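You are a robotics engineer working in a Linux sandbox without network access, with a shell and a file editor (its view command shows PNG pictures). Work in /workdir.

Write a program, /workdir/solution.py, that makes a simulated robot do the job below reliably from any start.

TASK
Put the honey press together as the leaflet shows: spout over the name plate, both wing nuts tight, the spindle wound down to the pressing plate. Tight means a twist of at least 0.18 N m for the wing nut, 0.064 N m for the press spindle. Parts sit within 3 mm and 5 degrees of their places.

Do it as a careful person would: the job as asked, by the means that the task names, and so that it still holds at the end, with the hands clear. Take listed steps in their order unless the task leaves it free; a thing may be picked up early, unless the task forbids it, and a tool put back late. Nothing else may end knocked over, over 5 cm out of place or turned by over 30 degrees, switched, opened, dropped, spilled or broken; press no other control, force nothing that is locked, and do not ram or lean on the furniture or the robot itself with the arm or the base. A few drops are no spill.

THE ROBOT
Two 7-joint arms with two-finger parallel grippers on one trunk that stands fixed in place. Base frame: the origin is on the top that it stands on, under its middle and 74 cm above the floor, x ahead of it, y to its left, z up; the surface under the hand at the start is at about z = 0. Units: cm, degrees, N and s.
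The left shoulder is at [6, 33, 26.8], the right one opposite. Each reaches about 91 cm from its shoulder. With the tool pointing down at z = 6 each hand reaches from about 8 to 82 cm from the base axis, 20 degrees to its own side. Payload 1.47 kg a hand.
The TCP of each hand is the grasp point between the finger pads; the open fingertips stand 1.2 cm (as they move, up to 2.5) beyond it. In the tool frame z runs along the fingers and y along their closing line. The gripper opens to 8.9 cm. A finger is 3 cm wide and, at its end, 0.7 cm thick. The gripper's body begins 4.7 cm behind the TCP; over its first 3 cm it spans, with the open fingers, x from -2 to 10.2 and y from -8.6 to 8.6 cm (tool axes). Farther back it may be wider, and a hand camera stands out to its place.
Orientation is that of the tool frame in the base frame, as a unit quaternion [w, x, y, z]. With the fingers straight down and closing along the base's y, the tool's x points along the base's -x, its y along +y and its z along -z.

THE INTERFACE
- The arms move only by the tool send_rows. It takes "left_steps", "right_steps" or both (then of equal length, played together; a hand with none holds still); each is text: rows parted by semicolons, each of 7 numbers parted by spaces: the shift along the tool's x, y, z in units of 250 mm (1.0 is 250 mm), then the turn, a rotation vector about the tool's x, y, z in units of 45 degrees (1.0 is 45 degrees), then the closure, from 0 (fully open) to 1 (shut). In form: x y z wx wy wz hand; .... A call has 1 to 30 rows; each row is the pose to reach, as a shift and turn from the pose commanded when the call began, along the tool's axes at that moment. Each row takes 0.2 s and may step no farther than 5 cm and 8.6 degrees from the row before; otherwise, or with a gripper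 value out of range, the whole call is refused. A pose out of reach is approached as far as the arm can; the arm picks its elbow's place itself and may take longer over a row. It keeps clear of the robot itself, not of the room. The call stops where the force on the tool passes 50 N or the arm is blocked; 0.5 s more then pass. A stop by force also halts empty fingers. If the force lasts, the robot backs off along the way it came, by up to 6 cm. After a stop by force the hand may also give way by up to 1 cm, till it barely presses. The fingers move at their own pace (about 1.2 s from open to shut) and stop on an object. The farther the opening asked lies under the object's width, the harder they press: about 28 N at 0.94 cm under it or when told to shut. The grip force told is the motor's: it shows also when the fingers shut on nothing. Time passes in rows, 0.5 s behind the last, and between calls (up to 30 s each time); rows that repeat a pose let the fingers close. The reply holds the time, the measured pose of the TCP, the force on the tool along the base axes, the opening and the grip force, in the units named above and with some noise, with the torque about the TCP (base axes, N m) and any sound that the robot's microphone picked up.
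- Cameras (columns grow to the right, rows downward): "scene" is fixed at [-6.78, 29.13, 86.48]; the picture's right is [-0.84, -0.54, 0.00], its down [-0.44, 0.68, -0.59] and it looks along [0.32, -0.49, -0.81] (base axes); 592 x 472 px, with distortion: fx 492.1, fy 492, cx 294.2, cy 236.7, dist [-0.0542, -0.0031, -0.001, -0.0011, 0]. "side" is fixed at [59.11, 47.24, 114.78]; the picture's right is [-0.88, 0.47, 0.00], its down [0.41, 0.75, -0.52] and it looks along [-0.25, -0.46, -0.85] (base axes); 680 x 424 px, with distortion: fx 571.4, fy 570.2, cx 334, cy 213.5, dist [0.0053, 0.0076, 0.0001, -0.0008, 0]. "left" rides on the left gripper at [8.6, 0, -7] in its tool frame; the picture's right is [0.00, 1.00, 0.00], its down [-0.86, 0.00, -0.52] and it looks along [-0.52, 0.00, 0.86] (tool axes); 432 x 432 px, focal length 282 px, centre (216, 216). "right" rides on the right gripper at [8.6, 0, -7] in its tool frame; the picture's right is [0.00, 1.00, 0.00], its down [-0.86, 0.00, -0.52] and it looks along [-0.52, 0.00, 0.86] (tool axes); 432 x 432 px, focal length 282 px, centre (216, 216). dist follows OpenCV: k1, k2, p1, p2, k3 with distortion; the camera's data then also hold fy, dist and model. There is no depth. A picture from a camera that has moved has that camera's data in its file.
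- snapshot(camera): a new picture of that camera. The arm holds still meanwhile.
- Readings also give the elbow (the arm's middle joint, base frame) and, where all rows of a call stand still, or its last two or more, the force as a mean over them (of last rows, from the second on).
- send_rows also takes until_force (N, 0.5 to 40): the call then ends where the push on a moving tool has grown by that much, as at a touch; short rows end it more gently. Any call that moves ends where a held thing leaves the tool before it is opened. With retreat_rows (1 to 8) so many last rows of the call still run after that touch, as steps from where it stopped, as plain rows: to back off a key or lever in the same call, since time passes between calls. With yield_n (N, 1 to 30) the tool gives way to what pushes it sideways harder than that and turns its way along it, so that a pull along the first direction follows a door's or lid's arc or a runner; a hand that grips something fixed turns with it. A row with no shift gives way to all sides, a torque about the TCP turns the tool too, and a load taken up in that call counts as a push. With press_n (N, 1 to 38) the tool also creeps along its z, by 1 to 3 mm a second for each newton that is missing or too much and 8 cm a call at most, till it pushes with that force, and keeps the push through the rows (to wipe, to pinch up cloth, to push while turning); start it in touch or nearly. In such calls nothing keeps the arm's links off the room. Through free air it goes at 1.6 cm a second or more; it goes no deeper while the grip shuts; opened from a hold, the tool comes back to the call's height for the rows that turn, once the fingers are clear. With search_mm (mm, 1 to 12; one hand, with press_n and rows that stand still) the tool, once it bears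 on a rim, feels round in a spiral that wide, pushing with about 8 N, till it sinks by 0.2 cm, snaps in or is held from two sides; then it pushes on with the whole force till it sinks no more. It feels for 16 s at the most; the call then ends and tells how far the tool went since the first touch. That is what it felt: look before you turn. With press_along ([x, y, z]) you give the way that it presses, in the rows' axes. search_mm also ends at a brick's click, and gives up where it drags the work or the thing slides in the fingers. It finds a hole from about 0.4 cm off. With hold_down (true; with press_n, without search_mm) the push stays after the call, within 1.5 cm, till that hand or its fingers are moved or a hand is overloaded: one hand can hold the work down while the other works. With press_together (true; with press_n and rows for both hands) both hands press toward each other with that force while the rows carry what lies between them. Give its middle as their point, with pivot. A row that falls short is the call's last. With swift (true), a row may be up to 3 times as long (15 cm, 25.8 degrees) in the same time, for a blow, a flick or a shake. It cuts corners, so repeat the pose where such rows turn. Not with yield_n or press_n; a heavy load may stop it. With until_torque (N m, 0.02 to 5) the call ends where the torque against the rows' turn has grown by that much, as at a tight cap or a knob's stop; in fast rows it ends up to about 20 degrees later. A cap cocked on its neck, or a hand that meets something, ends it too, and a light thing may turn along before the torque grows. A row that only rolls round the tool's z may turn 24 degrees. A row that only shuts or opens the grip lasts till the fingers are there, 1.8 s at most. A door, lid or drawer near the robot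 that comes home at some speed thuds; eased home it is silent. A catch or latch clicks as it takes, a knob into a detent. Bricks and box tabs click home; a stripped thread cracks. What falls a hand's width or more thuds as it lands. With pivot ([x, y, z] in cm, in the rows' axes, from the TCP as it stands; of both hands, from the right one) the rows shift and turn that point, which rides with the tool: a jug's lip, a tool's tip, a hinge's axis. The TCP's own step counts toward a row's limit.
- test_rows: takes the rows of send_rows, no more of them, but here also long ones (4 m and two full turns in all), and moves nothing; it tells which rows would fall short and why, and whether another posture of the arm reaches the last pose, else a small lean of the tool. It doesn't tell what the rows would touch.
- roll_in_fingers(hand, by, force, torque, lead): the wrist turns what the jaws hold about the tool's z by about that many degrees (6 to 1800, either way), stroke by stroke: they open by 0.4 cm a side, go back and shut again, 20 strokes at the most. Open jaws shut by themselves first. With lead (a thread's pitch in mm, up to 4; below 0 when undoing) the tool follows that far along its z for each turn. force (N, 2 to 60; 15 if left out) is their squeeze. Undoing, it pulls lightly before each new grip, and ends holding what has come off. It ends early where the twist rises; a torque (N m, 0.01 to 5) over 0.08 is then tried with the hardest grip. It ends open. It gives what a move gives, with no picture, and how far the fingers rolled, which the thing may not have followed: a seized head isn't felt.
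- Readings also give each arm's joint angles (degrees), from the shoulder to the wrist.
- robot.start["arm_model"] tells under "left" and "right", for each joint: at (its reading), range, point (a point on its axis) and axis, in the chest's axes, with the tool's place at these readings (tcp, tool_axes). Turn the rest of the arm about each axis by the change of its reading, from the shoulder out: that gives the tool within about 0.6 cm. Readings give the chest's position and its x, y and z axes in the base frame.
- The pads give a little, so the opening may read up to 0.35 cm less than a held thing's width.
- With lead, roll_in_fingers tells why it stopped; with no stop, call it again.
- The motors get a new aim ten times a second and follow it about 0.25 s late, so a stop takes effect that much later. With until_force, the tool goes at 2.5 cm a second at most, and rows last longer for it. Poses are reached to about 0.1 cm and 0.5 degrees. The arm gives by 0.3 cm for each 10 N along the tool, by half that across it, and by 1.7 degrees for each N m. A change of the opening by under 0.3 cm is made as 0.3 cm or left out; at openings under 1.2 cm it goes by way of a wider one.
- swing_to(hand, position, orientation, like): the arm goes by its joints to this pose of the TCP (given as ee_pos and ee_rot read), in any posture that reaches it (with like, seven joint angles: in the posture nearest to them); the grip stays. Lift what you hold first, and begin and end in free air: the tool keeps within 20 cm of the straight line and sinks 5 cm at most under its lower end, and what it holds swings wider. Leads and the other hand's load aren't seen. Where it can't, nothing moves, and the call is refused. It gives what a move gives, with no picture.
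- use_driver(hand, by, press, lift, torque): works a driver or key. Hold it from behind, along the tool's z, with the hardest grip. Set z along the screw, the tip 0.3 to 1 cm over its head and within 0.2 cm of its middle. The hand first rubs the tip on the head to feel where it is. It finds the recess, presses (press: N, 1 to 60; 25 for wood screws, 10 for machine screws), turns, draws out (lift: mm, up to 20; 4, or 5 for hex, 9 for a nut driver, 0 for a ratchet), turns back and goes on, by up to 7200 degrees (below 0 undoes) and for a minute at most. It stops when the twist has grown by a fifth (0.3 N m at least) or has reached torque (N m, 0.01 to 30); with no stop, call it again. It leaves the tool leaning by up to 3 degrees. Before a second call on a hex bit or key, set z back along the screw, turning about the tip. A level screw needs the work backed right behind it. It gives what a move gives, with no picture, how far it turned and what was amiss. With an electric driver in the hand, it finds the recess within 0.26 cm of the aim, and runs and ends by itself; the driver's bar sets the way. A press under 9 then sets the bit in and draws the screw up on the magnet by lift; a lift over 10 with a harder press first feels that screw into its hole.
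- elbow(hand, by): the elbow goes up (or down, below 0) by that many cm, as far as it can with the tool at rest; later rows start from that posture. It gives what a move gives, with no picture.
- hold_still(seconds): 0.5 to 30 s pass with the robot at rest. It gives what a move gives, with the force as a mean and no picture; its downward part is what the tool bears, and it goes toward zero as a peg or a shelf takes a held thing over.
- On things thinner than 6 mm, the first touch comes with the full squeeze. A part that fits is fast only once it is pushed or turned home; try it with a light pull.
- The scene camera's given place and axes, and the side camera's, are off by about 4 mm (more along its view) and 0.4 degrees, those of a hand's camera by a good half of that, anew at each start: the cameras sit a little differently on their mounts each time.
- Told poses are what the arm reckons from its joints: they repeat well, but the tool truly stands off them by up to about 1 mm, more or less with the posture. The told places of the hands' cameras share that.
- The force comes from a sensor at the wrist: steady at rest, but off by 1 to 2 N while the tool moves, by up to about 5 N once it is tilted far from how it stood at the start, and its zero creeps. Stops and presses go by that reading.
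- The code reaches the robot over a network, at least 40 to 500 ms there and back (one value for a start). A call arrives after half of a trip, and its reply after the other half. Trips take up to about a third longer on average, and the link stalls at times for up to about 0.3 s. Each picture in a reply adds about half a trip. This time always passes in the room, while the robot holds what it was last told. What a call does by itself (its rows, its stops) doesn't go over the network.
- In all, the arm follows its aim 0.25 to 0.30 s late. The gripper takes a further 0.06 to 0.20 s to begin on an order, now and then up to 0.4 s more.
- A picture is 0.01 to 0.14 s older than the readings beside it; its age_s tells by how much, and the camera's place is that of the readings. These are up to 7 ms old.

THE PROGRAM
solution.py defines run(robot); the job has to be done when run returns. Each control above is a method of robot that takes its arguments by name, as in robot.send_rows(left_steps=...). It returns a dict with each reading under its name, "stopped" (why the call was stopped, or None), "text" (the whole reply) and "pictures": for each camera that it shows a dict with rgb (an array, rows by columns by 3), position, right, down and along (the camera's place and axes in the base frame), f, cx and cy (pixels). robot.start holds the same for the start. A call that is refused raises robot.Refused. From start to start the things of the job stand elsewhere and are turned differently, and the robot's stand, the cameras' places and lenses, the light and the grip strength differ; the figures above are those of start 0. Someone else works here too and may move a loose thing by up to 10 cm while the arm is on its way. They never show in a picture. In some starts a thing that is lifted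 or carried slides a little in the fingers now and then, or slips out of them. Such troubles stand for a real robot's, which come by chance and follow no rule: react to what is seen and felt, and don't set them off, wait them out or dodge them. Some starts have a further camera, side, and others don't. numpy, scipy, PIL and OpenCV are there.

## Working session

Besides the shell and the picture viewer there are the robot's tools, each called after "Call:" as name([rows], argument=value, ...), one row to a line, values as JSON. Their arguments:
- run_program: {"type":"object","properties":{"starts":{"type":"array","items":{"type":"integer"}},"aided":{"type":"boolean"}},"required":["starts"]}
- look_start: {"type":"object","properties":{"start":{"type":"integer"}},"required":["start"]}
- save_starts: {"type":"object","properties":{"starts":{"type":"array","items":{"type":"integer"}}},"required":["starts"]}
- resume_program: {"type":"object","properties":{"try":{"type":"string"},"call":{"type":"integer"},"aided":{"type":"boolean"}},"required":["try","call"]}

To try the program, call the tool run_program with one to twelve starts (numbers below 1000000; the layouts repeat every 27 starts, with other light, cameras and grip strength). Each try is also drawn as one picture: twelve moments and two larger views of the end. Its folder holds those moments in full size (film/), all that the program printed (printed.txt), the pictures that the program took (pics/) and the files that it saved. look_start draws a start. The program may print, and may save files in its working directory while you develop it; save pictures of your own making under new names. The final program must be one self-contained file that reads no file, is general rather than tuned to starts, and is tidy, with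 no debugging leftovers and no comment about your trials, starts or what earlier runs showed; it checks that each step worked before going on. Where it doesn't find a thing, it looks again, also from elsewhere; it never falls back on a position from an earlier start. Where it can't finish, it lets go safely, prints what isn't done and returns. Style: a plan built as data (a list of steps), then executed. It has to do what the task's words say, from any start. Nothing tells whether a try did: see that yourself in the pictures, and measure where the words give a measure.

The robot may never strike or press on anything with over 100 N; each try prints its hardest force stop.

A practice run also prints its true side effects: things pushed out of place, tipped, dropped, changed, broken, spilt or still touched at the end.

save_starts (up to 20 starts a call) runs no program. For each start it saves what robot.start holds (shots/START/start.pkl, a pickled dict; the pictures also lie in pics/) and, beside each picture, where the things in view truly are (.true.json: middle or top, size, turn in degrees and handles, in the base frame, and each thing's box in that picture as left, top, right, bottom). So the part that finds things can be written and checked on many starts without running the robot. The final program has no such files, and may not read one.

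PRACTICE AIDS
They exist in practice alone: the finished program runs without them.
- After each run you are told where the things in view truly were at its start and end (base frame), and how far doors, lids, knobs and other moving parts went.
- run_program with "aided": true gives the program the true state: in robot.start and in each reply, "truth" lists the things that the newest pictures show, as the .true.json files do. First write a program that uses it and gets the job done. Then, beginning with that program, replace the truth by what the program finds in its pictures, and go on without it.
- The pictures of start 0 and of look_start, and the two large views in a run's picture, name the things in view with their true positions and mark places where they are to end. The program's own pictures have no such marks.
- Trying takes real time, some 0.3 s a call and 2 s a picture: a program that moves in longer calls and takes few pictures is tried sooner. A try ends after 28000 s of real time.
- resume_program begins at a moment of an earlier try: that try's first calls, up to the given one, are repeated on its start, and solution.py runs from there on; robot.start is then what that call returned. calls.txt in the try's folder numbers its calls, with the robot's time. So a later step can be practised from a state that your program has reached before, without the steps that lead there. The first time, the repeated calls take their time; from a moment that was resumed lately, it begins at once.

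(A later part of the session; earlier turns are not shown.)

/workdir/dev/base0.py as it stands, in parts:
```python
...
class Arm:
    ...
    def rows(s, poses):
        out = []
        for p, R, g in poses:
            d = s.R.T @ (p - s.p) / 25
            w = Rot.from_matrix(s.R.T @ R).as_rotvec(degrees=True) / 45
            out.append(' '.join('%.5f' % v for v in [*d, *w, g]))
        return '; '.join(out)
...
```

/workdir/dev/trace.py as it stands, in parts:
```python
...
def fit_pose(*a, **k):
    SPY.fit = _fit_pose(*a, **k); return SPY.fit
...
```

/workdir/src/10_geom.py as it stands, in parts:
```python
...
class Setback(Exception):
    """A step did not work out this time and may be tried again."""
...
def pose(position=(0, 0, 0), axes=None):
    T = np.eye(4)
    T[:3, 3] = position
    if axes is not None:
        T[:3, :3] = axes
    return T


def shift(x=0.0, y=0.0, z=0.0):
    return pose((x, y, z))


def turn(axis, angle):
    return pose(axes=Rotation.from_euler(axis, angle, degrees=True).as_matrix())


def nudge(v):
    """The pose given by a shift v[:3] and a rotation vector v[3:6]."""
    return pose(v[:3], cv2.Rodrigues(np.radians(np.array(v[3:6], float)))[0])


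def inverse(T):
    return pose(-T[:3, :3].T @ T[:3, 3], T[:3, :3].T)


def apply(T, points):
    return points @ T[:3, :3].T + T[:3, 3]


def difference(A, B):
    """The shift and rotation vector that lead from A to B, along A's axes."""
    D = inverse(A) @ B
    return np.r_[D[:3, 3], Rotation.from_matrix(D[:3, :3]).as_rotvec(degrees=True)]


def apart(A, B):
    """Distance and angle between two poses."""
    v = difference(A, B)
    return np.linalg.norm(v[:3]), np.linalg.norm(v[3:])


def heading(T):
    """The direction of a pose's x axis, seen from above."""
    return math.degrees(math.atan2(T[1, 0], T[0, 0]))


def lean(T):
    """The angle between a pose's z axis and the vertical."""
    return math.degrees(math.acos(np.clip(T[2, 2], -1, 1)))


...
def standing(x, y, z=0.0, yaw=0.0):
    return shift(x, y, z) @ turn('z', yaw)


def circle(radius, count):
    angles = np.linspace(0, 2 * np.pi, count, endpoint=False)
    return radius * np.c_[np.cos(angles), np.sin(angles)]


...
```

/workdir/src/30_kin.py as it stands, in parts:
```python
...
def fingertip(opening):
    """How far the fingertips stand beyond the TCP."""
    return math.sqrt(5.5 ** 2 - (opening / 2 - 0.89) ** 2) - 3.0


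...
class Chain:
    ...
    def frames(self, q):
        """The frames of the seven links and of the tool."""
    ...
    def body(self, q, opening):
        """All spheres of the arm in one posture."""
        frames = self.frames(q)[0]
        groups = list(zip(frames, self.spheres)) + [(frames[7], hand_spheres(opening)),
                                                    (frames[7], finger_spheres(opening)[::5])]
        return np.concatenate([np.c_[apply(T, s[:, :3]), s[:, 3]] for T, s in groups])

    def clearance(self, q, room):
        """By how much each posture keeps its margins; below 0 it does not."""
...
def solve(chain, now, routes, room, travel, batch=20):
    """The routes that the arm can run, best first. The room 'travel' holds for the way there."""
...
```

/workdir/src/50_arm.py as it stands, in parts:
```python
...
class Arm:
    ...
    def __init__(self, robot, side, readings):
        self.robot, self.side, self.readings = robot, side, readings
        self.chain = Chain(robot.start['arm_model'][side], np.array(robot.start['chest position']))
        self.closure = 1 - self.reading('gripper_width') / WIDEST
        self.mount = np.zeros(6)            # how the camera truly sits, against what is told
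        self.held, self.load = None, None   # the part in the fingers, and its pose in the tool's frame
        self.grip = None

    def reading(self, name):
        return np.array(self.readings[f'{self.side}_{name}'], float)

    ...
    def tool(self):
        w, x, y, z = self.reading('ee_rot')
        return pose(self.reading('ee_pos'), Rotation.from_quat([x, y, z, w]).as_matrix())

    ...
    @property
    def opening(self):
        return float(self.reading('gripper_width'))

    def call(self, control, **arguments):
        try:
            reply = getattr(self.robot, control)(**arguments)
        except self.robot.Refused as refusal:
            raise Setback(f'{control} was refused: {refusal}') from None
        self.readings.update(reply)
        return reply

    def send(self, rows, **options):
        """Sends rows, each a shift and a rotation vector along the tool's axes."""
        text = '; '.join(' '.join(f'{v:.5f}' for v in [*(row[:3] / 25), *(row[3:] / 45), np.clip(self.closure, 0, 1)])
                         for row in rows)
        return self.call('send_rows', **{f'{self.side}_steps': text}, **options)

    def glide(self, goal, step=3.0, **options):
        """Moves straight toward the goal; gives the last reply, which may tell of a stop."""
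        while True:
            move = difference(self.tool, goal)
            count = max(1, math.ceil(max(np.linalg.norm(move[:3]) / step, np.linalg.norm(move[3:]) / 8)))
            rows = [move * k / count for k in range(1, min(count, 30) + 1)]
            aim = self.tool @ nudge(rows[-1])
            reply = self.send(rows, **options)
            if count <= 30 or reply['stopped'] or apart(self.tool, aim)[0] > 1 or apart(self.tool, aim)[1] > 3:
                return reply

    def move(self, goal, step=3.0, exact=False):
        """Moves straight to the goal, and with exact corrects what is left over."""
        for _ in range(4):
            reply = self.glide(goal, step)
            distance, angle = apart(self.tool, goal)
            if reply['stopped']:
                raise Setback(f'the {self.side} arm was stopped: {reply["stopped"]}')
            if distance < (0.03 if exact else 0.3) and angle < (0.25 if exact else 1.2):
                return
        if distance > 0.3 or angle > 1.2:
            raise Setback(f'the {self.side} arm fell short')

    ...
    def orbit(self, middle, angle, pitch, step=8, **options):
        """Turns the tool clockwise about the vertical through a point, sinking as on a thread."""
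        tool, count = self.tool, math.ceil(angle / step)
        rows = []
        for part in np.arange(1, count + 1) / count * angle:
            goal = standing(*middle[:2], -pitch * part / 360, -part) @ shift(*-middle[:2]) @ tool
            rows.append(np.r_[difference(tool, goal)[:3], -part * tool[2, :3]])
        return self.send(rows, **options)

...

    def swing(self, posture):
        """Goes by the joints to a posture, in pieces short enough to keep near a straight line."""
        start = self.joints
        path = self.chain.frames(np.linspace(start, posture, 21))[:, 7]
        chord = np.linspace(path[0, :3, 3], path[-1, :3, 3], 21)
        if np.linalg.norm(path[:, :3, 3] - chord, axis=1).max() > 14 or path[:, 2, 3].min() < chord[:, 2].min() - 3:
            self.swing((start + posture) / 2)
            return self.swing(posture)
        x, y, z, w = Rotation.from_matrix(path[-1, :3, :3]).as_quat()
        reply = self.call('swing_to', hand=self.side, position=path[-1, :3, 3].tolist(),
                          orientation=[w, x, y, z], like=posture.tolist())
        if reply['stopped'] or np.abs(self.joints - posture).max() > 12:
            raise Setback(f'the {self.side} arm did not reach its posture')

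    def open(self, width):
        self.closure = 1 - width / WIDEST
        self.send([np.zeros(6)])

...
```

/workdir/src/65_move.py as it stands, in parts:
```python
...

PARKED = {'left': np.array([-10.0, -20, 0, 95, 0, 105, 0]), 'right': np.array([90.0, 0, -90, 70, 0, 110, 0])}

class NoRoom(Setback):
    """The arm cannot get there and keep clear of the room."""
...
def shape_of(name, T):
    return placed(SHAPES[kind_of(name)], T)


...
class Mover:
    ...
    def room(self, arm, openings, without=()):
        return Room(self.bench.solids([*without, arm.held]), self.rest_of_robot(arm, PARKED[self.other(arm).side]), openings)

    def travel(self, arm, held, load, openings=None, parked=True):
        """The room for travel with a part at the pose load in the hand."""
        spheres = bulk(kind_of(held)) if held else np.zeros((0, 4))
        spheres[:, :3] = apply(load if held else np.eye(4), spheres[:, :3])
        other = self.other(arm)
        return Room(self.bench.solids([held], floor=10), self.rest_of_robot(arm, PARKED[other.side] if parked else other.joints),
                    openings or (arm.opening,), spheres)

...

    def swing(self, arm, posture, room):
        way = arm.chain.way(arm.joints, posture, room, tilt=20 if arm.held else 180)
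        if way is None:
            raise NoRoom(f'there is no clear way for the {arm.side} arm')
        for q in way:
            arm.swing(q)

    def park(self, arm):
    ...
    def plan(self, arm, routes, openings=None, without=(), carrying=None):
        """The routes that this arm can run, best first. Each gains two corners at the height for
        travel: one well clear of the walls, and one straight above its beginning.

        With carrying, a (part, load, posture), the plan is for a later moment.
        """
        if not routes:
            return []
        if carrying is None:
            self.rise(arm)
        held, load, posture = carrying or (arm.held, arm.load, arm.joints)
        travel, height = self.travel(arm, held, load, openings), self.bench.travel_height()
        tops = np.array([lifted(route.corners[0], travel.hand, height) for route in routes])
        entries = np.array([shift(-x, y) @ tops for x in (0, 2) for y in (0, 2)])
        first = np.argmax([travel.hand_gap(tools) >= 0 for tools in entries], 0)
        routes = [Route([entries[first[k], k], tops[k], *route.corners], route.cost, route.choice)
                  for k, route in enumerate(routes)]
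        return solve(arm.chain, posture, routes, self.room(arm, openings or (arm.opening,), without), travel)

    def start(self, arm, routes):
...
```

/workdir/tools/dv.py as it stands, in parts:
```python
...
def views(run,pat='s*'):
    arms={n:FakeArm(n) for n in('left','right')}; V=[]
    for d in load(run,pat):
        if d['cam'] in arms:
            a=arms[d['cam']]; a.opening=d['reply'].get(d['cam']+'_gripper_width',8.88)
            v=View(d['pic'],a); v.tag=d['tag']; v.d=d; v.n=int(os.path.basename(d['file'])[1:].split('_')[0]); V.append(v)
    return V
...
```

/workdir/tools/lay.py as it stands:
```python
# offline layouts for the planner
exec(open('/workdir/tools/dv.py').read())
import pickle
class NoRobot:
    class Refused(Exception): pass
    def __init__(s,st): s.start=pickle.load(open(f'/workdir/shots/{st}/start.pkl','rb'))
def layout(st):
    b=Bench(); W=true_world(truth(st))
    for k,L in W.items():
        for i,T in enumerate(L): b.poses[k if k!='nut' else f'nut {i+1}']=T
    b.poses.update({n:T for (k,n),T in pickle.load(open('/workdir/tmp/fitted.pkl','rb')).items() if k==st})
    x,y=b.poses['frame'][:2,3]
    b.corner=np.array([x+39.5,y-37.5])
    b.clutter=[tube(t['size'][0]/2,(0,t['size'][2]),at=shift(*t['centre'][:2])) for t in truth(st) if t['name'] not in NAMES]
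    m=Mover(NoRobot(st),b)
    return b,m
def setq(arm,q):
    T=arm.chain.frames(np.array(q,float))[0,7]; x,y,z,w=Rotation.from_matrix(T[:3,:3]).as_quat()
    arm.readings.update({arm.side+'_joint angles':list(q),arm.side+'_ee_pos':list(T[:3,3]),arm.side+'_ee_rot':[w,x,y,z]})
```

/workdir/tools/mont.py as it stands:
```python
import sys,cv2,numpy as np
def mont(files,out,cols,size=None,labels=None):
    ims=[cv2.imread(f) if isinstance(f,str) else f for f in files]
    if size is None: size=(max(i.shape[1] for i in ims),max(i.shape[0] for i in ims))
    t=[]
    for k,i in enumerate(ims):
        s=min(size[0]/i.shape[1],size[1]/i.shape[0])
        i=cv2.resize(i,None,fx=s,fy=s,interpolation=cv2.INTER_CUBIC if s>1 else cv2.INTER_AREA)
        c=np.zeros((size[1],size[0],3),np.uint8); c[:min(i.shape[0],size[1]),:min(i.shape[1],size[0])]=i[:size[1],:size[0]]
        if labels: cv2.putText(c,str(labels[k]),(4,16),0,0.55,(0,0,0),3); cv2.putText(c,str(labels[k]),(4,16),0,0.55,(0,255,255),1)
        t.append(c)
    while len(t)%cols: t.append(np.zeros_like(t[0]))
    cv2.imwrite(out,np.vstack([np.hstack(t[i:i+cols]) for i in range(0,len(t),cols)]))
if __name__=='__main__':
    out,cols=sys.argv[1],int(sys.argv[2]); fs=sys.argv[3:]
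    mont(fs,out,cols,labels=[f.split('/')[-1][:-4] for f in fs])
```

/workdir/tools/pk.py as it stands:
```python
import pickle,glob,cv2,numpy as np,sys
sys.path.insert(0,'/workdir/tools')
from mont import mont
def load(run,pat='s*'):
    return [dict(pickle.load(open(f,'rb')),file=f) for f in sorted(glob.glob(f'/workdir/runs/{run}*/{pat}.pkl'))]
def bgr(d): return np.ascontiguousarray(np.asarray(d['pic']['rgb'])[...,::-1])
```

View /workdir/tmp/m.png

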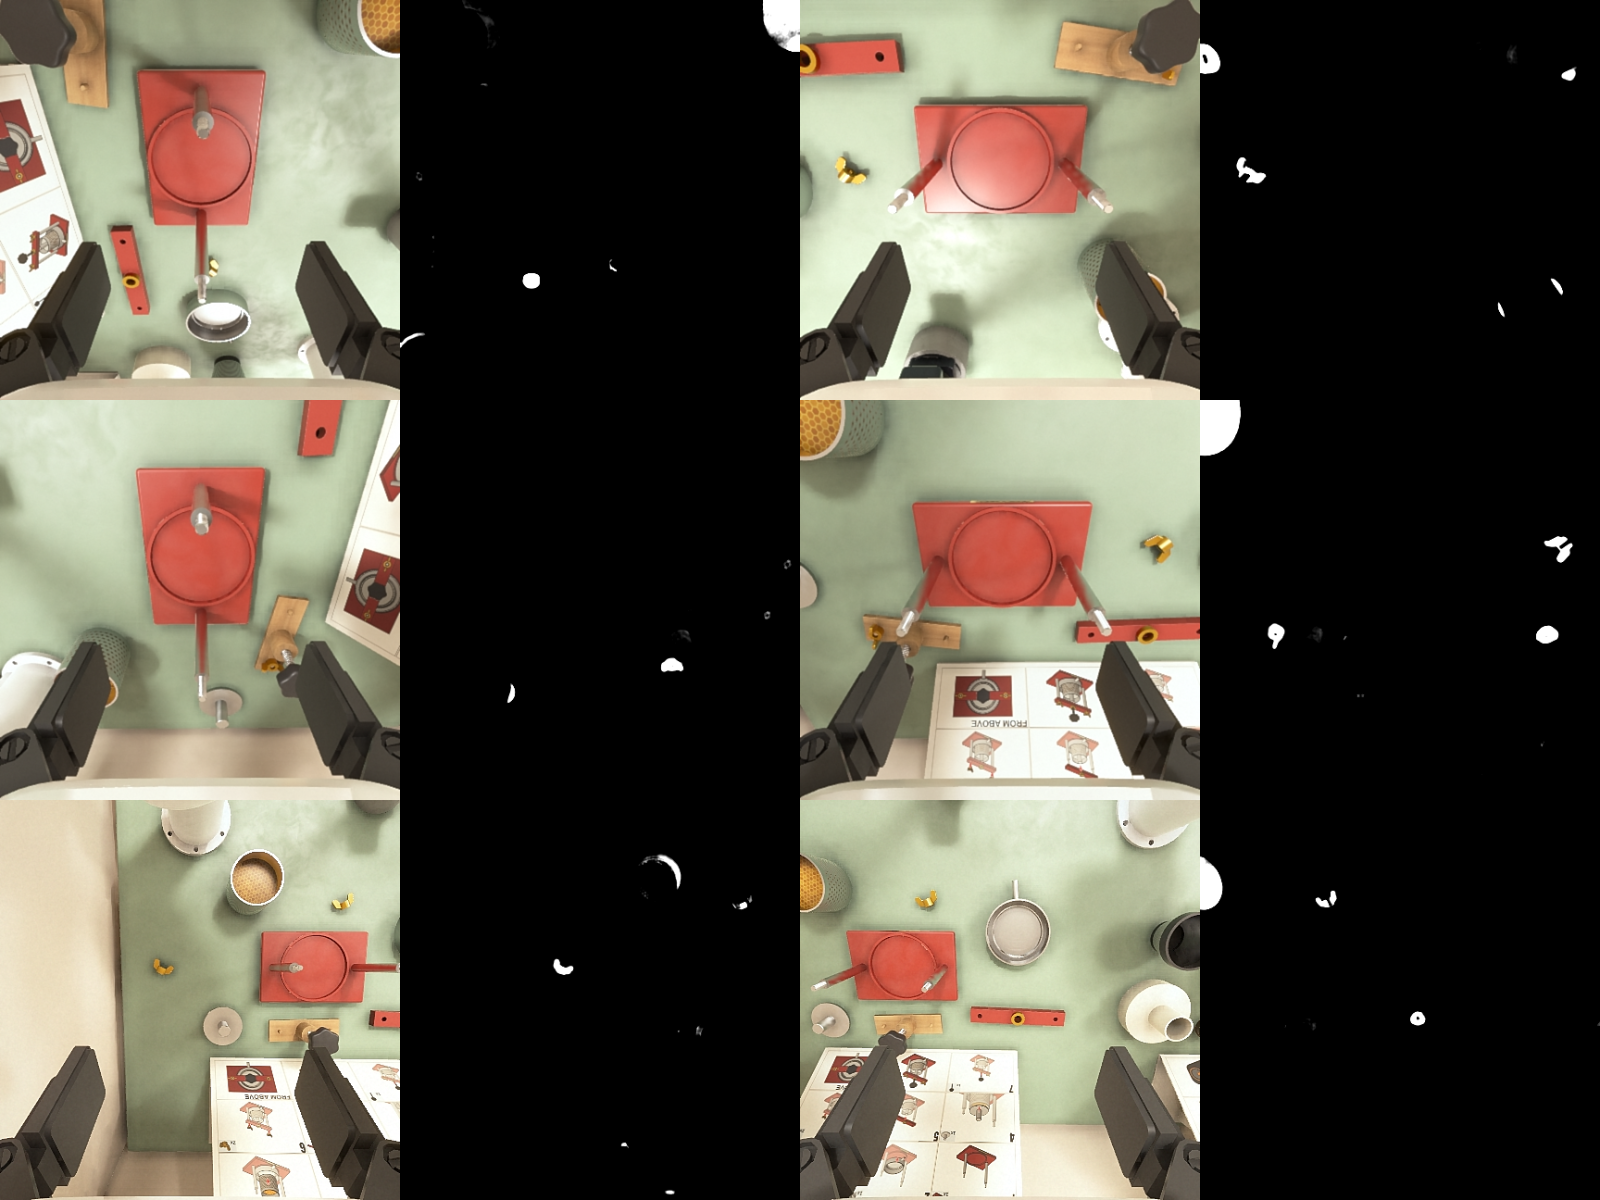

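```bash
cd /workdir && python3 - <<'EOF'
def sub(p,a,b,n=1):
    s=open(p).read(); assert a in s,(p,a); open(p,'w').write(s.replace(a,b) if n==0 else s.replace(a,b,n))
sub('tools/pk.py',"glob.glob(f'/workdir/runs/{run}*/{pat}.pkl')","glob.glob(f'/workdir/runs/{run}/{pat}.pkl') or glob.glob(f'/workdir/runs/{run}*/{pat}.pkl')")

# ---- geometry
sub('src/10_geom.py','''def circle(radius, count):''','''def levelled(T, z):
    return standing(*T[:2, 3], z, heading(T))


def circle(radius, count):''')

# ---- arm: keep track of the commanded pose
p='src/50_arm.py'
sub(p,"""        self.grip = None

    def reading""","""        self.grip = None
        self.aim = self.tool                # the pose last commanded, from which the rows count

    def reading""")
sub(p,"""        return self.call('send_rows', **{f'{self.side}_steps': text}, **options)
""","""        aim = self.aim @ nudge(rows[-1])
        reply = self.call('send_rows', **{f'{self.side}_steps': text}, **options)
        distance, angle = apart(aim, self.tool)
        as_told = distance < 0.2 and angle < 1 and not reply['stopped'] and 'press_n' not in options
        self.aim = aim @ nudge(0.3 * difference(aim, self.tool)) if as_told else self.tool
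        return reply
""")
sub(p,"""            move = difference(self.tool, goal)
""","""            move = difference(self.aim, goal)
""")
sub(p,"aim = self.tool @ nudge(rows[-1])\n            reply","aim = self.aim @ nudge(rows[-1])\n            reply")
sub(p,"""        for _ in range(4):
            reply = self.glide(goal, step)""","""        for _ in range(3):
            reply = self.glide(goal, step)""")
sub(p,"distance < (0.03 if exact else 0.3) and angle < (0.25 if exact else 1.2)","distance < (0.07 if exact else 0.3) and angle < (0.3 if exact else 1.2)")
sub(p,"tool, count = self.tool, math.ceil(angle / step)","tool, count = self.aim, math.ceil(angle / step)")
s=open(p).read(); a=s.index('    def swing'); b=s.index('    def open')
s=s[:a]+'''    def swing(self, posture):
        """Goes by the joints to a posture, in short pieces; tells whether the arm took that posture."""
        start = self.joints
        path = self.chain.frames(np.linspace(start, posture, 21))[:, 7]
        chord = np.linspace(path[0, :3, 3], path[-1, :3, 3], 21)
        if np.linalg.norm(path[:, :3, 3] - chord, axis=1).max() > 14 or path[:, 2, 3].min() < chord[:, 2].min() - 3 \\
                or np.abs(posture - start)[:4].max() > 90:
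            return self.swing((start + posture) / 2) and self.swing(posture)
        x, y, z, w = Rotation.from_matrix(path[-1, :3, :3]).as_quat()
        reply = self.call('swing_to', hand=self.side, position=path[-1, :3, 3].tolist(),
                          orientation=[w, x, y, z], like=posture.tolist())
        self.aim = self.tool
        if reply['stopped']:
            raise Setback(f'the {self.side} arm was stopped: {reply["stopped"]}')
        return np.abs(self.joints - posture).max() < 12

'''+s[b:]
open(p,'w').write(s)

# ---- moving
p='src/65_move.py'
sub(p,"'right': np.array([90.0, 0, -90, 70, 0, 110, 0])","'right': np.array([70.0, -20, -60, 85, 15, 105, 0])")
sub(p,"""        way = arm.chain.way(arm.joints, posture, room, tilt=20 if arm.held else 180)
        if way is None:
            raise NoRoom(f'there is no clear way for the {arm.side} arm')
        for q in way:
            arm.swing(q)
""","""        for _ in range(3):
            way = arm.chain.way(arm.joints, posture, room, tilt=20 if arm.held else 180)
            if way and all(arm.swing(q) for q in way):
                return
            if not way:
                break
        raise NoRoom(f'there is no clear way for the {arm.side} arm')
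""")
sub(p,"""        return solve(arm.chain, posture, routes, self.room(arm, openings or (arm.opening,), without), travel)
""","""        routes = solve(arm.chain, posture, routes, self.room(arm, openings or (arm.opening,), without), travel)
        return [route for route in routes if not held or route.straight or route.posture[5] * posture[5] > 0]
""")
EOF
python3 - <<'EOF'
exec(open('/workdir/tools/lay.py').read())
b,m=layout(1); arm=m.arms[0]
for q in ([90.0, 0, -90, 70, 0, 110, 0],[70.0, -20, -60, 85, 15, 105, 0],[90,15,-90,70,-15,110,0],[100,20,-95,70,-20,105,0],[75,20,-75,60,-20,110,0],[0,-20,0,60,0,100,0]):
    F=arm.chain.frames(np.array(q,float))[0]; r=m.travel(arm,None,None)
    B=arm.chain.body(np.array(q,float),8.88)
    print(q,'elbow',F[3,:3,3],'tool',F[7,:3,3],F[7,:3,2],'clear %.1f'%arm.chain.clearance(np.array([q],float),r)[0],'y %.1f %.1f'%((B[:,1]-B[:,3]).min(),(B[:,1]+B[:,3]).max()))
EOF
```

```text
Traceback (most recent call last):
  File "<stdin>", line 4, in <module>
  File "<string>", line 1191, in travel
  File "<string>", line 366, in __init__
  File "<string>", line 318, in hand_spheres
TypeError: unsupported operand type(s) for /: 'method' and 'int'
```

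```bash
cd /workdir && python3 - <<'EOF'
p='src/50_arm.py'; s=open(p).read()
k="        return np.abs(self.joints - posture).max() < 12\n\n"
a=s.index(k)+len(k); b=s.index('    def open(self')
open(p,'w').write(s[:a]+s[b:])
EOF
grep -n "def " src/50_arm.py; git init -q . 2>/dev/null; printf 'runs\nshots\ntmp\npics\nstart0\n' > .gitignore; git add -A >/dev/null 2>&1; git -c user.name=a -c user.email=a@b commit -qm wip
python3 - <<'EOF'
exec(open('/workdir/tools/lay.py').read())
b,m=layout(1); arm=m.arms[0]
for q in ([90.0, 0, -90, 70, 0, 110, 0],[70.0, -20, -60, 85, 15, 105, 0],[90,15,-90,70,-15,110,0],[100,20,-95,70,-20,105,0],[75,20,-75,60,-20,110,0],[0,-20,0,60,0,100,0],[90,-20,-90,70,20,105,0]):
    F=arm.chain.frames(np.array(q,float))[0]; r=m.travel(arm,None,None)
    B=arm.chain.body(np.array(q,float),8.88)
    print(q,'elbow',F[3,:3,3],'tool',F[7,:3,3],F[7,:3,2],'clear %.1f'%arm.chain.clearance(np.array([q],float),r)[0],'y %.1f %.1f'%((B[:,1]-B[:,3]).min(),(B[:,1]+B[:,3]).max()))
EOF
```

```text
7:    def __init__(self, robot, side, readings):
16:    def reading(self, name):
20:    def tool(self):
25:    def joints(self):
29:    def opening(self):
32:    def call(self, control, **arguments):
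40:    def send(self, rows, **options):
51:    def glide(self, goal, step=3.0, **options):
62:    def move(self, goal, step=3.0, exact=False):
74:    def feel(self, goal, step=1.0, force=6):
79:    def orbit(self, middle, angle, pitch, step=8, **options):
88:    def roll(self, angle):
93:    def swing(self, posture):
109:    def open(self, width):
113:    def rest(self, seconds=0.5):
116:    def picture(self):
[90.0, 0, -90, 70, 0, 110, 0] elbow [ 11.24 -33.02  56.11] tool [ 48.37 -33.02  50.43] [ 0.  0. -1.] clear 1.4 y -44.8 -23.8
[70.0, -20, -60, 85, 15, 105, 0] elbow [  7.68 -41.67  55.24] tool [ 43.68 -25.6   50.28] [-0.11  0.51 -0.85] clear -8.3 y -54.5 -21.2
[90, 15, -90, 70, -15, 110, 0] elbow [ 11.24 -25.44  55.11] tool [ 48.07 -33.14  52.15] [-0.01 -0.49 -0.87] clear 4.4 y -38.3 -15.0
[100, 20, -95, 70, -20, 105, 0] elbow [  9.48 -22.67  54.5 ] tool [ 48.9  -28.53  55.41] [ 0.15 -0.62 -0.77] clear 4.4 y -39.2 -8.2
[75, 20, -75, 60, -20, 110, 0] elbow [ 13.81 -23.42  53.88] tool [ 50.77 -31.57  55.6 ] [ 0.07 -0.61 -0.79] clear 3.1 y -38.7 -10.6
[0, -20, 0, 60, 0, 100, 0] elbow [  0.9  -33.02  56.14] tool [ 38.67 -33.02  73.34] [ 0.64  0.   -0.77] clear 1.4 y -44.8 -20.2
[90, -20, -90, 70, 20, 105, 0] elbow [ 11.24 -43.04  54.34] tool [ 49.96 -33.56  54.11] [ 0.07  0.63 -0.77] clear -11.9 y -58.1 -27.7bash: git: command not found
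```

```bash
cd /workdir && rm -rf .git .gitignore; sed -i "s/np.array(\[70.0, -20, -60, 85, 15, 105, 0\])/np.array([90.0, 15, -90, 70, 15, 110, 0])/" src/65_move.py && mkdir -p bak && cp -r src bak/src1 && cat > tmp/c.py <<'EOF'
exec(open('/workdir/tools/dv.py').read())
import time
for run in ('014_start8','014_start11','014_start2'):
  for v in views(run,'s0[1-3]*'):
    e=v.d['extra']
    if e['held']!='pan': continue
    v.arm.mount=e['mount']; t=[t for t in v.d['reply']['truth'] if t['name']=='drip pan'][0]
    if run=='014_start8' and 214<v.n<300: continue
    w=v.d['reply']['right_gripper_width']; pads=shift(z=fingertip(w)-.7); solids=shape_of('pan',inverse(pads)@e['load']); down=-v.tool[2,:3]; out=[]; t0=time.time()
    for slide in (0,.5):
        for a in (0,6,-6,14,-14):
            f=fit_pose([v],solids,pads@shift(*slide*down)@turn('y',a),(0.2, 0.05, 0.2, 2, 4, 3),(12,5,2),held=True); P=v.tool@f.pose@inverse(pads)@e['load']
            out.append((f.support,slide,a,apply(P,np.array([1.5,0,1.5]))-t['centre'],lean(P),difference(pads,f.pose)))
    print(run,v.n,'true tilt',t['tilt'],'%.1fs'%(time.time()-t0))
    for o in [out[0]]+sorted(out,key=lambda o:-o[0])[:2]: print('    %.2f %s %s err %s lean %.1f %s'%o)
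EOF
python3 tmp/c.py
```

```text
014_start8 196 true tilt 1 0.2s
    0.48 0 0 err [-0.11 -0.07  0.01] lean 0.8 [-0.03  0.01 -0.01  0.51  0.17  0.55]
    0.48 0.5 0 err [-0.11 -0.09 -0.01] lean 0.7 [-0.03  0.02  0.03  0.4   0.11  0.63]
    0.48 0 6 err [-0.12 -0.07  0.01] lean 0.9 [-0.03  0.01 -0.01  0.54  0.17  0.55]
014_start8 201 true tilt 1 0.2s
    0.37 0 0 err [-0.01 -0.11  0.27] lean 0.2 [ 0.05 -0.03  0.49  0.49  0.82 -0.98]
    0.44 0.5 0 err [-0.03  0.1   0.04] lean 0.7 [-0.   -0.01  0.69  0.76 -0.03  0.19]
    0.44 0.5 6 err [-0.03  0.1   0.04] lean 0.7 [-0.   -0.01  0.69  0.78 -0.02  0.19]
014_start8 208 true tilt 1 0.2s
    0.38 0 0 err [-0.04 -0.3   0.26] lean 2.3 [ 0.06  0.05 -0.15  1.98 -1.1  -0.78]
    0.46 0 6 err [-0.06  0.06  0.09] lean 0.8 [-0.06  0.03  0.23  0.36 -0.94  1.18]
    0.38 0 0 err [-0.04 -0.3   0.26] lean 2.3 [ 0.06  0.05 -0.15  1.98 -1.1  -0.78]
014_start8 214 true tilt 2 0.2s
    0.38 0 0 err [-0.04 -0.33  0.24] lean 0.4 [ 0.02  0.   -0.1   0.43  0.18 -0.42]
    0.39 0 6 err [-0.04 -0.25  0.19] lean 0.2 [-0.01 -0.   -0.    0.09  0.07  0.01]
    0.38 0 -6 err [-0.06 -0.26  0.17] lean 0.2 [ 0.01  0.01 -0.    0.17 -0.28  0.  ]
014_start8 334 true tilt 1 0.1s
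    0.47 0 0 err [-0.1  -0.11  0.05] lean 0.9 [-0.02  0.    0.04  0.63  0.09  0.37]
    0.47 0 6 err [-0.1  -0.1   0.05] lean 0.8 [-0.02  0.    0.04  0.61  0.12  0.36]
    0.47 0 0 err [-0.1  -0.11  0.05] lean 0.9 [-0.02  0.    0.04  0.63  0.09  0.37]
014_start8 338 true tilt 0 0.1s
    0.41 0 0 err [-0.02  0.03  0.03] lean 0.4 [-0.    0.01  0.03  0.02 -0.02  0.06]
    0.41 0 6 err [-0.02  0.02  0.04] lean 0.3 [-0.01  0.01  0.03  0.01  0.01  0.04]
    0.41 0 0 err [-0.02  0.03  0.03] lean 0.4 [-0.    0.01  0.03  0.02 -0.02  0.06]
014_start8 345 true tilt 0 0.2s
    0.44 0 0 err [-0.07  0.04  0.07] lean 0.1 [-0.   -0.    0.01  0.04 -0.06  0.03]
    0.45 0 6 err [-0.07  0.04  0.07] lean 0.2 [-0.   -0.    0.    0.03 -0.01 -0.01]
    0.44 0 0 err [-0.07  0.04  0.07] lean 0.1 [-0.   -0.    0.01  0.04 -0.06  0.03]
014_start11 223 true tilt 1 0.2s
    0.48 0 0 err [ 0.05 -0.2  -0.17] lean 0.8 [-0.06 -0.05  0.12  0.6  -0.73  5.9 ]
    0.48 0 0 err [ 0.05 -0.2  -0.17] lean 0.8 [-0.06 -0.05  0.12  0.6  -0.73  5.9 ]
    0.39 0.5 6 err [ 0.1  -0.22 -0.6 ] lean 3.3 [-0.07  0.02  0.49  2.4   2.73  5.26]
014_start11 227 true tilt 2 0.2s
    0.51 0 0 err [ 0.1  -0.19 -0.18] lean 2.4 [-0.01 -0.05  0.11 -1.11  2.02  0.86]
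    0.51 0.5 -6 err [ 0.11 -0.2  -0.19] lean 2.4 [-0.02 -0.05  0.12 -1.14  2.    0.87]
    0.51 0 -6 err [ 0.1  -0.19 -0.18] lean 2.4 [-0.01 -0.05  0.11 -1.07  2.01  0.88]
014_start11 234 true tilt 1 0.2s
    0.51 0 0 err [ 0.1 -0.2 -0.1] lean 1.6 [ 0.09  0.    0.19  0.52 -1.5   0.2 ]
    0.52 0 -6 err [ 0.1 -0.2 -0.1] lean 1.6 [ 0.09  0.    0.19  0.51 -1.51  0.19]
    0.51 0.5 0 err [ 0.1 -0.2 -0.1] lean 1.6 [ 0.09  0.    0.19  0.5  -1.51  0.27]
014_start11 240 true tilt 0 0.2s
    0.51 0 0 err [ 0.03 -0.15 -0.16] lean 0.2 [ 0.01 -0.    0.    0.01 -0.02  0.08]
    0.51 0.5 0 err [ 0.04 -0.16 -0.17] lean 0.2 [-0.   -0.    0.01 -0.04 -0.03  0.08]
    0.51 0 6 err [ 0.03 -0.15 -0.17] lean 0.2 [ 0.   -0.    0.   -0.   -0.02  0.05]
014_start11 246 true tilt 0 0.1s
    0.52 0 0 err [ 0.08 -0.1  -0.09] lean 0.1 [-0.    0.    0.    0.01  0.01 -0.04]
    0.52 0.5 0 err [ 0.09 -0.11 -0.1 ] lean 0.1 [-0.01  0.    0.01 -0.02  0.01 -0.05]
    0.52 0 -6 err [ 0.08 -0.1  -0.09] lean 0.2 [-0.    0.   -0.   -0.    0.03 -0.09]
014_start11 252 true tilt 1 0.1s
    0.51 0 0 err [ 0.07 -0.16 -0.12] lean 0.5 [ 0.01  0.   -0.    0.03  0.05  0.05]
    0.51 0 -6 err [ 0.07 -0.16 -0.12] lean 0.5 [ 0.01  0.   -0.    0.03  0.04  0.05]
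    0.51 0.5 0 err [ 0.08 -0.16 -0.12] lean 0.5 [0.   0.   0.01 0.   0.02 0.06]
014_start2 115 true tilt 0 0.1s
    0.52 0 0 err [ 0.01 -0.05 -0.15] lean 0.4 [-0.01 -0.02  0.01 -0.43  0.24 -0.25]
    0.52 0 6 err [ 0.01 -0.05 -0.15] lean 0.4 [-0.01 -0.02  0.01 -0.4   0.28 -0.25]
    0.52 0 -6 err [ 0.01 -0.05 -0.15] lean 0.5 [-0.01 -0.02  0.01 -0.45  0.22 -0.26]
014_start2 119 true tilt 1 0.1s
    0.51 0 0 err [ 0.02 -0.07 -0.14] lean 0.3 [ 0.   -0.    0.01 -0.03  0.1   0.02]
    0.51 0 -6 err [ 0.02 -0.07 -0.14] lean 0.4 [ 0.   -0.    0.01 -0.05  0.07  0.  ]
    0.51 0 0 err [ 0.02 -0.07 -0.14] lean 0.3 [ 0.   -0.    0.01 -0.03  0.1   0.02]
014_start2 126 true tilt 0 0.1s
    0.56 0 0 err [-0.06 -0.1  -0.14] lean 0.2 [ 0.    0.    0.   -0.02  0.01  0.01]
    0.56 0 -6 err [-0.06 -0.1  -0.14] lean 0.3 [ 0.    0.    0.   -0.03 -0.01 -0.  ]
    0.56 0 0 err [-0.06 -0.1  -0.14] lean 0.2 [ 0.    0.    0.   -0.02  0.01  0.01]
014_start2 132 true tilt 0 0.1s
    0.56 0 0 err [-0.06 -0.05 -0.17] lean 0.1 [ 0.    0.   -0.   -0.02  0.01  0.01]
    0.56 0 -6 err [-0.06 -0.05 -0.17] lean 0.2 [ 0.    0.   -0.   -0.04 -0.03 -0.01]
    0.56 0 6 err [-0.06 -0.05 -0.17] lean 0.1 [-0.    0.   -0.   -0.01  0.01  0.01]
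014_start2 138 true tilt 0 0.1s
    0.56 0 0 err [-0.02 -0.05 -0.19] lean 0.2 [ 0.    0.   -0.   -0.02 -0.01  0.  ]
    0.56 0 -6 err [-0.02 -0.05 -0.2 ] lean 0.2 [ 0.    0.   -0.01 -0.04 -0.03 -0.01]
    0.56 0 0 err [-0.02 -0.05 -0.19] lean 0.2 [ 0.    0.   -0.   -0.02 -0.01  0.  ]
```

```bash
cd /workdir && ls -la src dev tools && wc -l src/*.py
```

```text
dev:
total 72
drwxr-xr-x  2 agent agent 4096 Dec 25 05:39 .
drwxr-xr-x 11 agent agent 4096 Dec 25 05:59 ..
-rw-r--r--  1 agent agent 2697 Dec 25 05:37 aid.py
-rw-r--r--  1 agent agent 4051 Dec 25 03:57 aided.py
-rw-r--r--  1 agent agent 3530 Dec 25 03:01 base0.py
-rw-r--r--  1 agent agent  637 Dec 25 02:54 ex1.py
-rw-r--r--  1 agent agent 2183 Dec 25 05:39 ex10.py
-rw-r--r--  1 agent agent 2008 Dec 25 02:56 ex2.py
-rw-r--r--  1 agent agent 2910 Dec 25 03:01 ex3.py
-rw-r--r--  1 agent agent  886 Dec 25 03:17 ex4.py
-rw-r--r--  1 agent agent 1783 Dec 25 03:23 ex5.py
-rw-r--r--  1 agent agent 2241 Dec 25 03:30 ex6.py
-rw-r--r--  1 agent agent 3142 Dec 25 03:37 ex7.py
-rw-r--r--  1 agent agent 3154 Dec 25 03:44 ex8.py
-rw-r--r--  1 agent agent 1677 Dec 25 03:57 ex9.py
-rw-r--r--  1 agent agent 2352 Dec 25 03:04 kin0.py
-rw-r--r--  1 agent agent 1787 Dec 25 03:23 model.py
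-rw-r--r--  1 agent agent 3101 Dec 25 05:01 trace.py

src:
total 112
drwxr-xr-x  2 agent agent  4096 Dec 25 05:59 .
drwxr-xr-x 11 agent agent  4096 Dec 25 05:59 ..
-rw-r--r--  1 agent agent  8145 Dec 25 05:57 10_geom.py
-rw-r--r--  1 agent agent  3093 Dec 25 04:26 20_parts.py
-rw-r--r--  1 agent agent 15310 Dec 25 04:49 30_kin.py
-rw-r--r--  1 agent agent  7674 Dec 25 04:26 40_vision.py
-rw-r--r--  1 agent agent  5272 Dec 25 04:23 45_find.py
-rw-r--r--  1 agent agent  5680 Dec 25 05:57 50_arm.py
-rw-r--r--  1 agent agent  5456 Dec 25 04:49 60_hands.py
-rw-r--r--  1 agent agent  7189 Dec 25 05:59 65_move.py
-rw-r--r--  1 agent agent 10388 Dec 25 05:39 70_scout.py
-rw-r--r--  1 agent agent 17238 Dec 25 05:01 80_job.py
-rw-r--r--  1 agent agent  1842 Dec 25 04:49 90_plan.py

tools:
total 60
drwxr-xr-x  2 agent agent 4096 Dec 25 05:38 .
drwxr-xr-x 11 agent agent 4096 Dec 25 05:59 ..
-rwxr-xr-x  1 agent agent  141 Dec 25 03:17 build.sh
-rw-r--r--  1 agent agent 2701 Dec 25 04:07 dims.py
-rw-r--r--  1 agent agent 2668 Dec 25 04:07 dims2.py
-rw-r--r--  1 agent agent 2504 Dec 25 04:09 dims3.py
-rwxr-xr-x  1 agent agent  392 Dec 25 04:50 dry.sh
-rw-r--r--  1 agent agent 1561 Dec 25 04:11 dv.py
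-rw-r--r--  1 agent agent 6005 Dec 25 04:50 fake.py
-rw-r--r--  1 agent agent  968 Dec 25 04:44 lay.py
-rw-r--r--  1 agent agent  982 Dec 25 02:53 mont.py
-rw-r--r--  1 agent agent  361 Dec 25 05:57 pk.py
-rw-r--r--  1 agent agent  787 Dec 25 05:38 show.py
-rw-r--r--  1 agent agent  532 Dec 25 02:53 summ.py
  214 src/10_geom.py
   63 src/20_parts.py
  298 src/30_kin.py
  152 src/40_vision.py
   88 src/45_find.py
  119 src/50_arm.py
  104 src/60_hands.py
  156 src/65_move.py
  183 src/70_scout.py
  364 src/80_job.py
   49 src/90_plan.py
 1790 total
```

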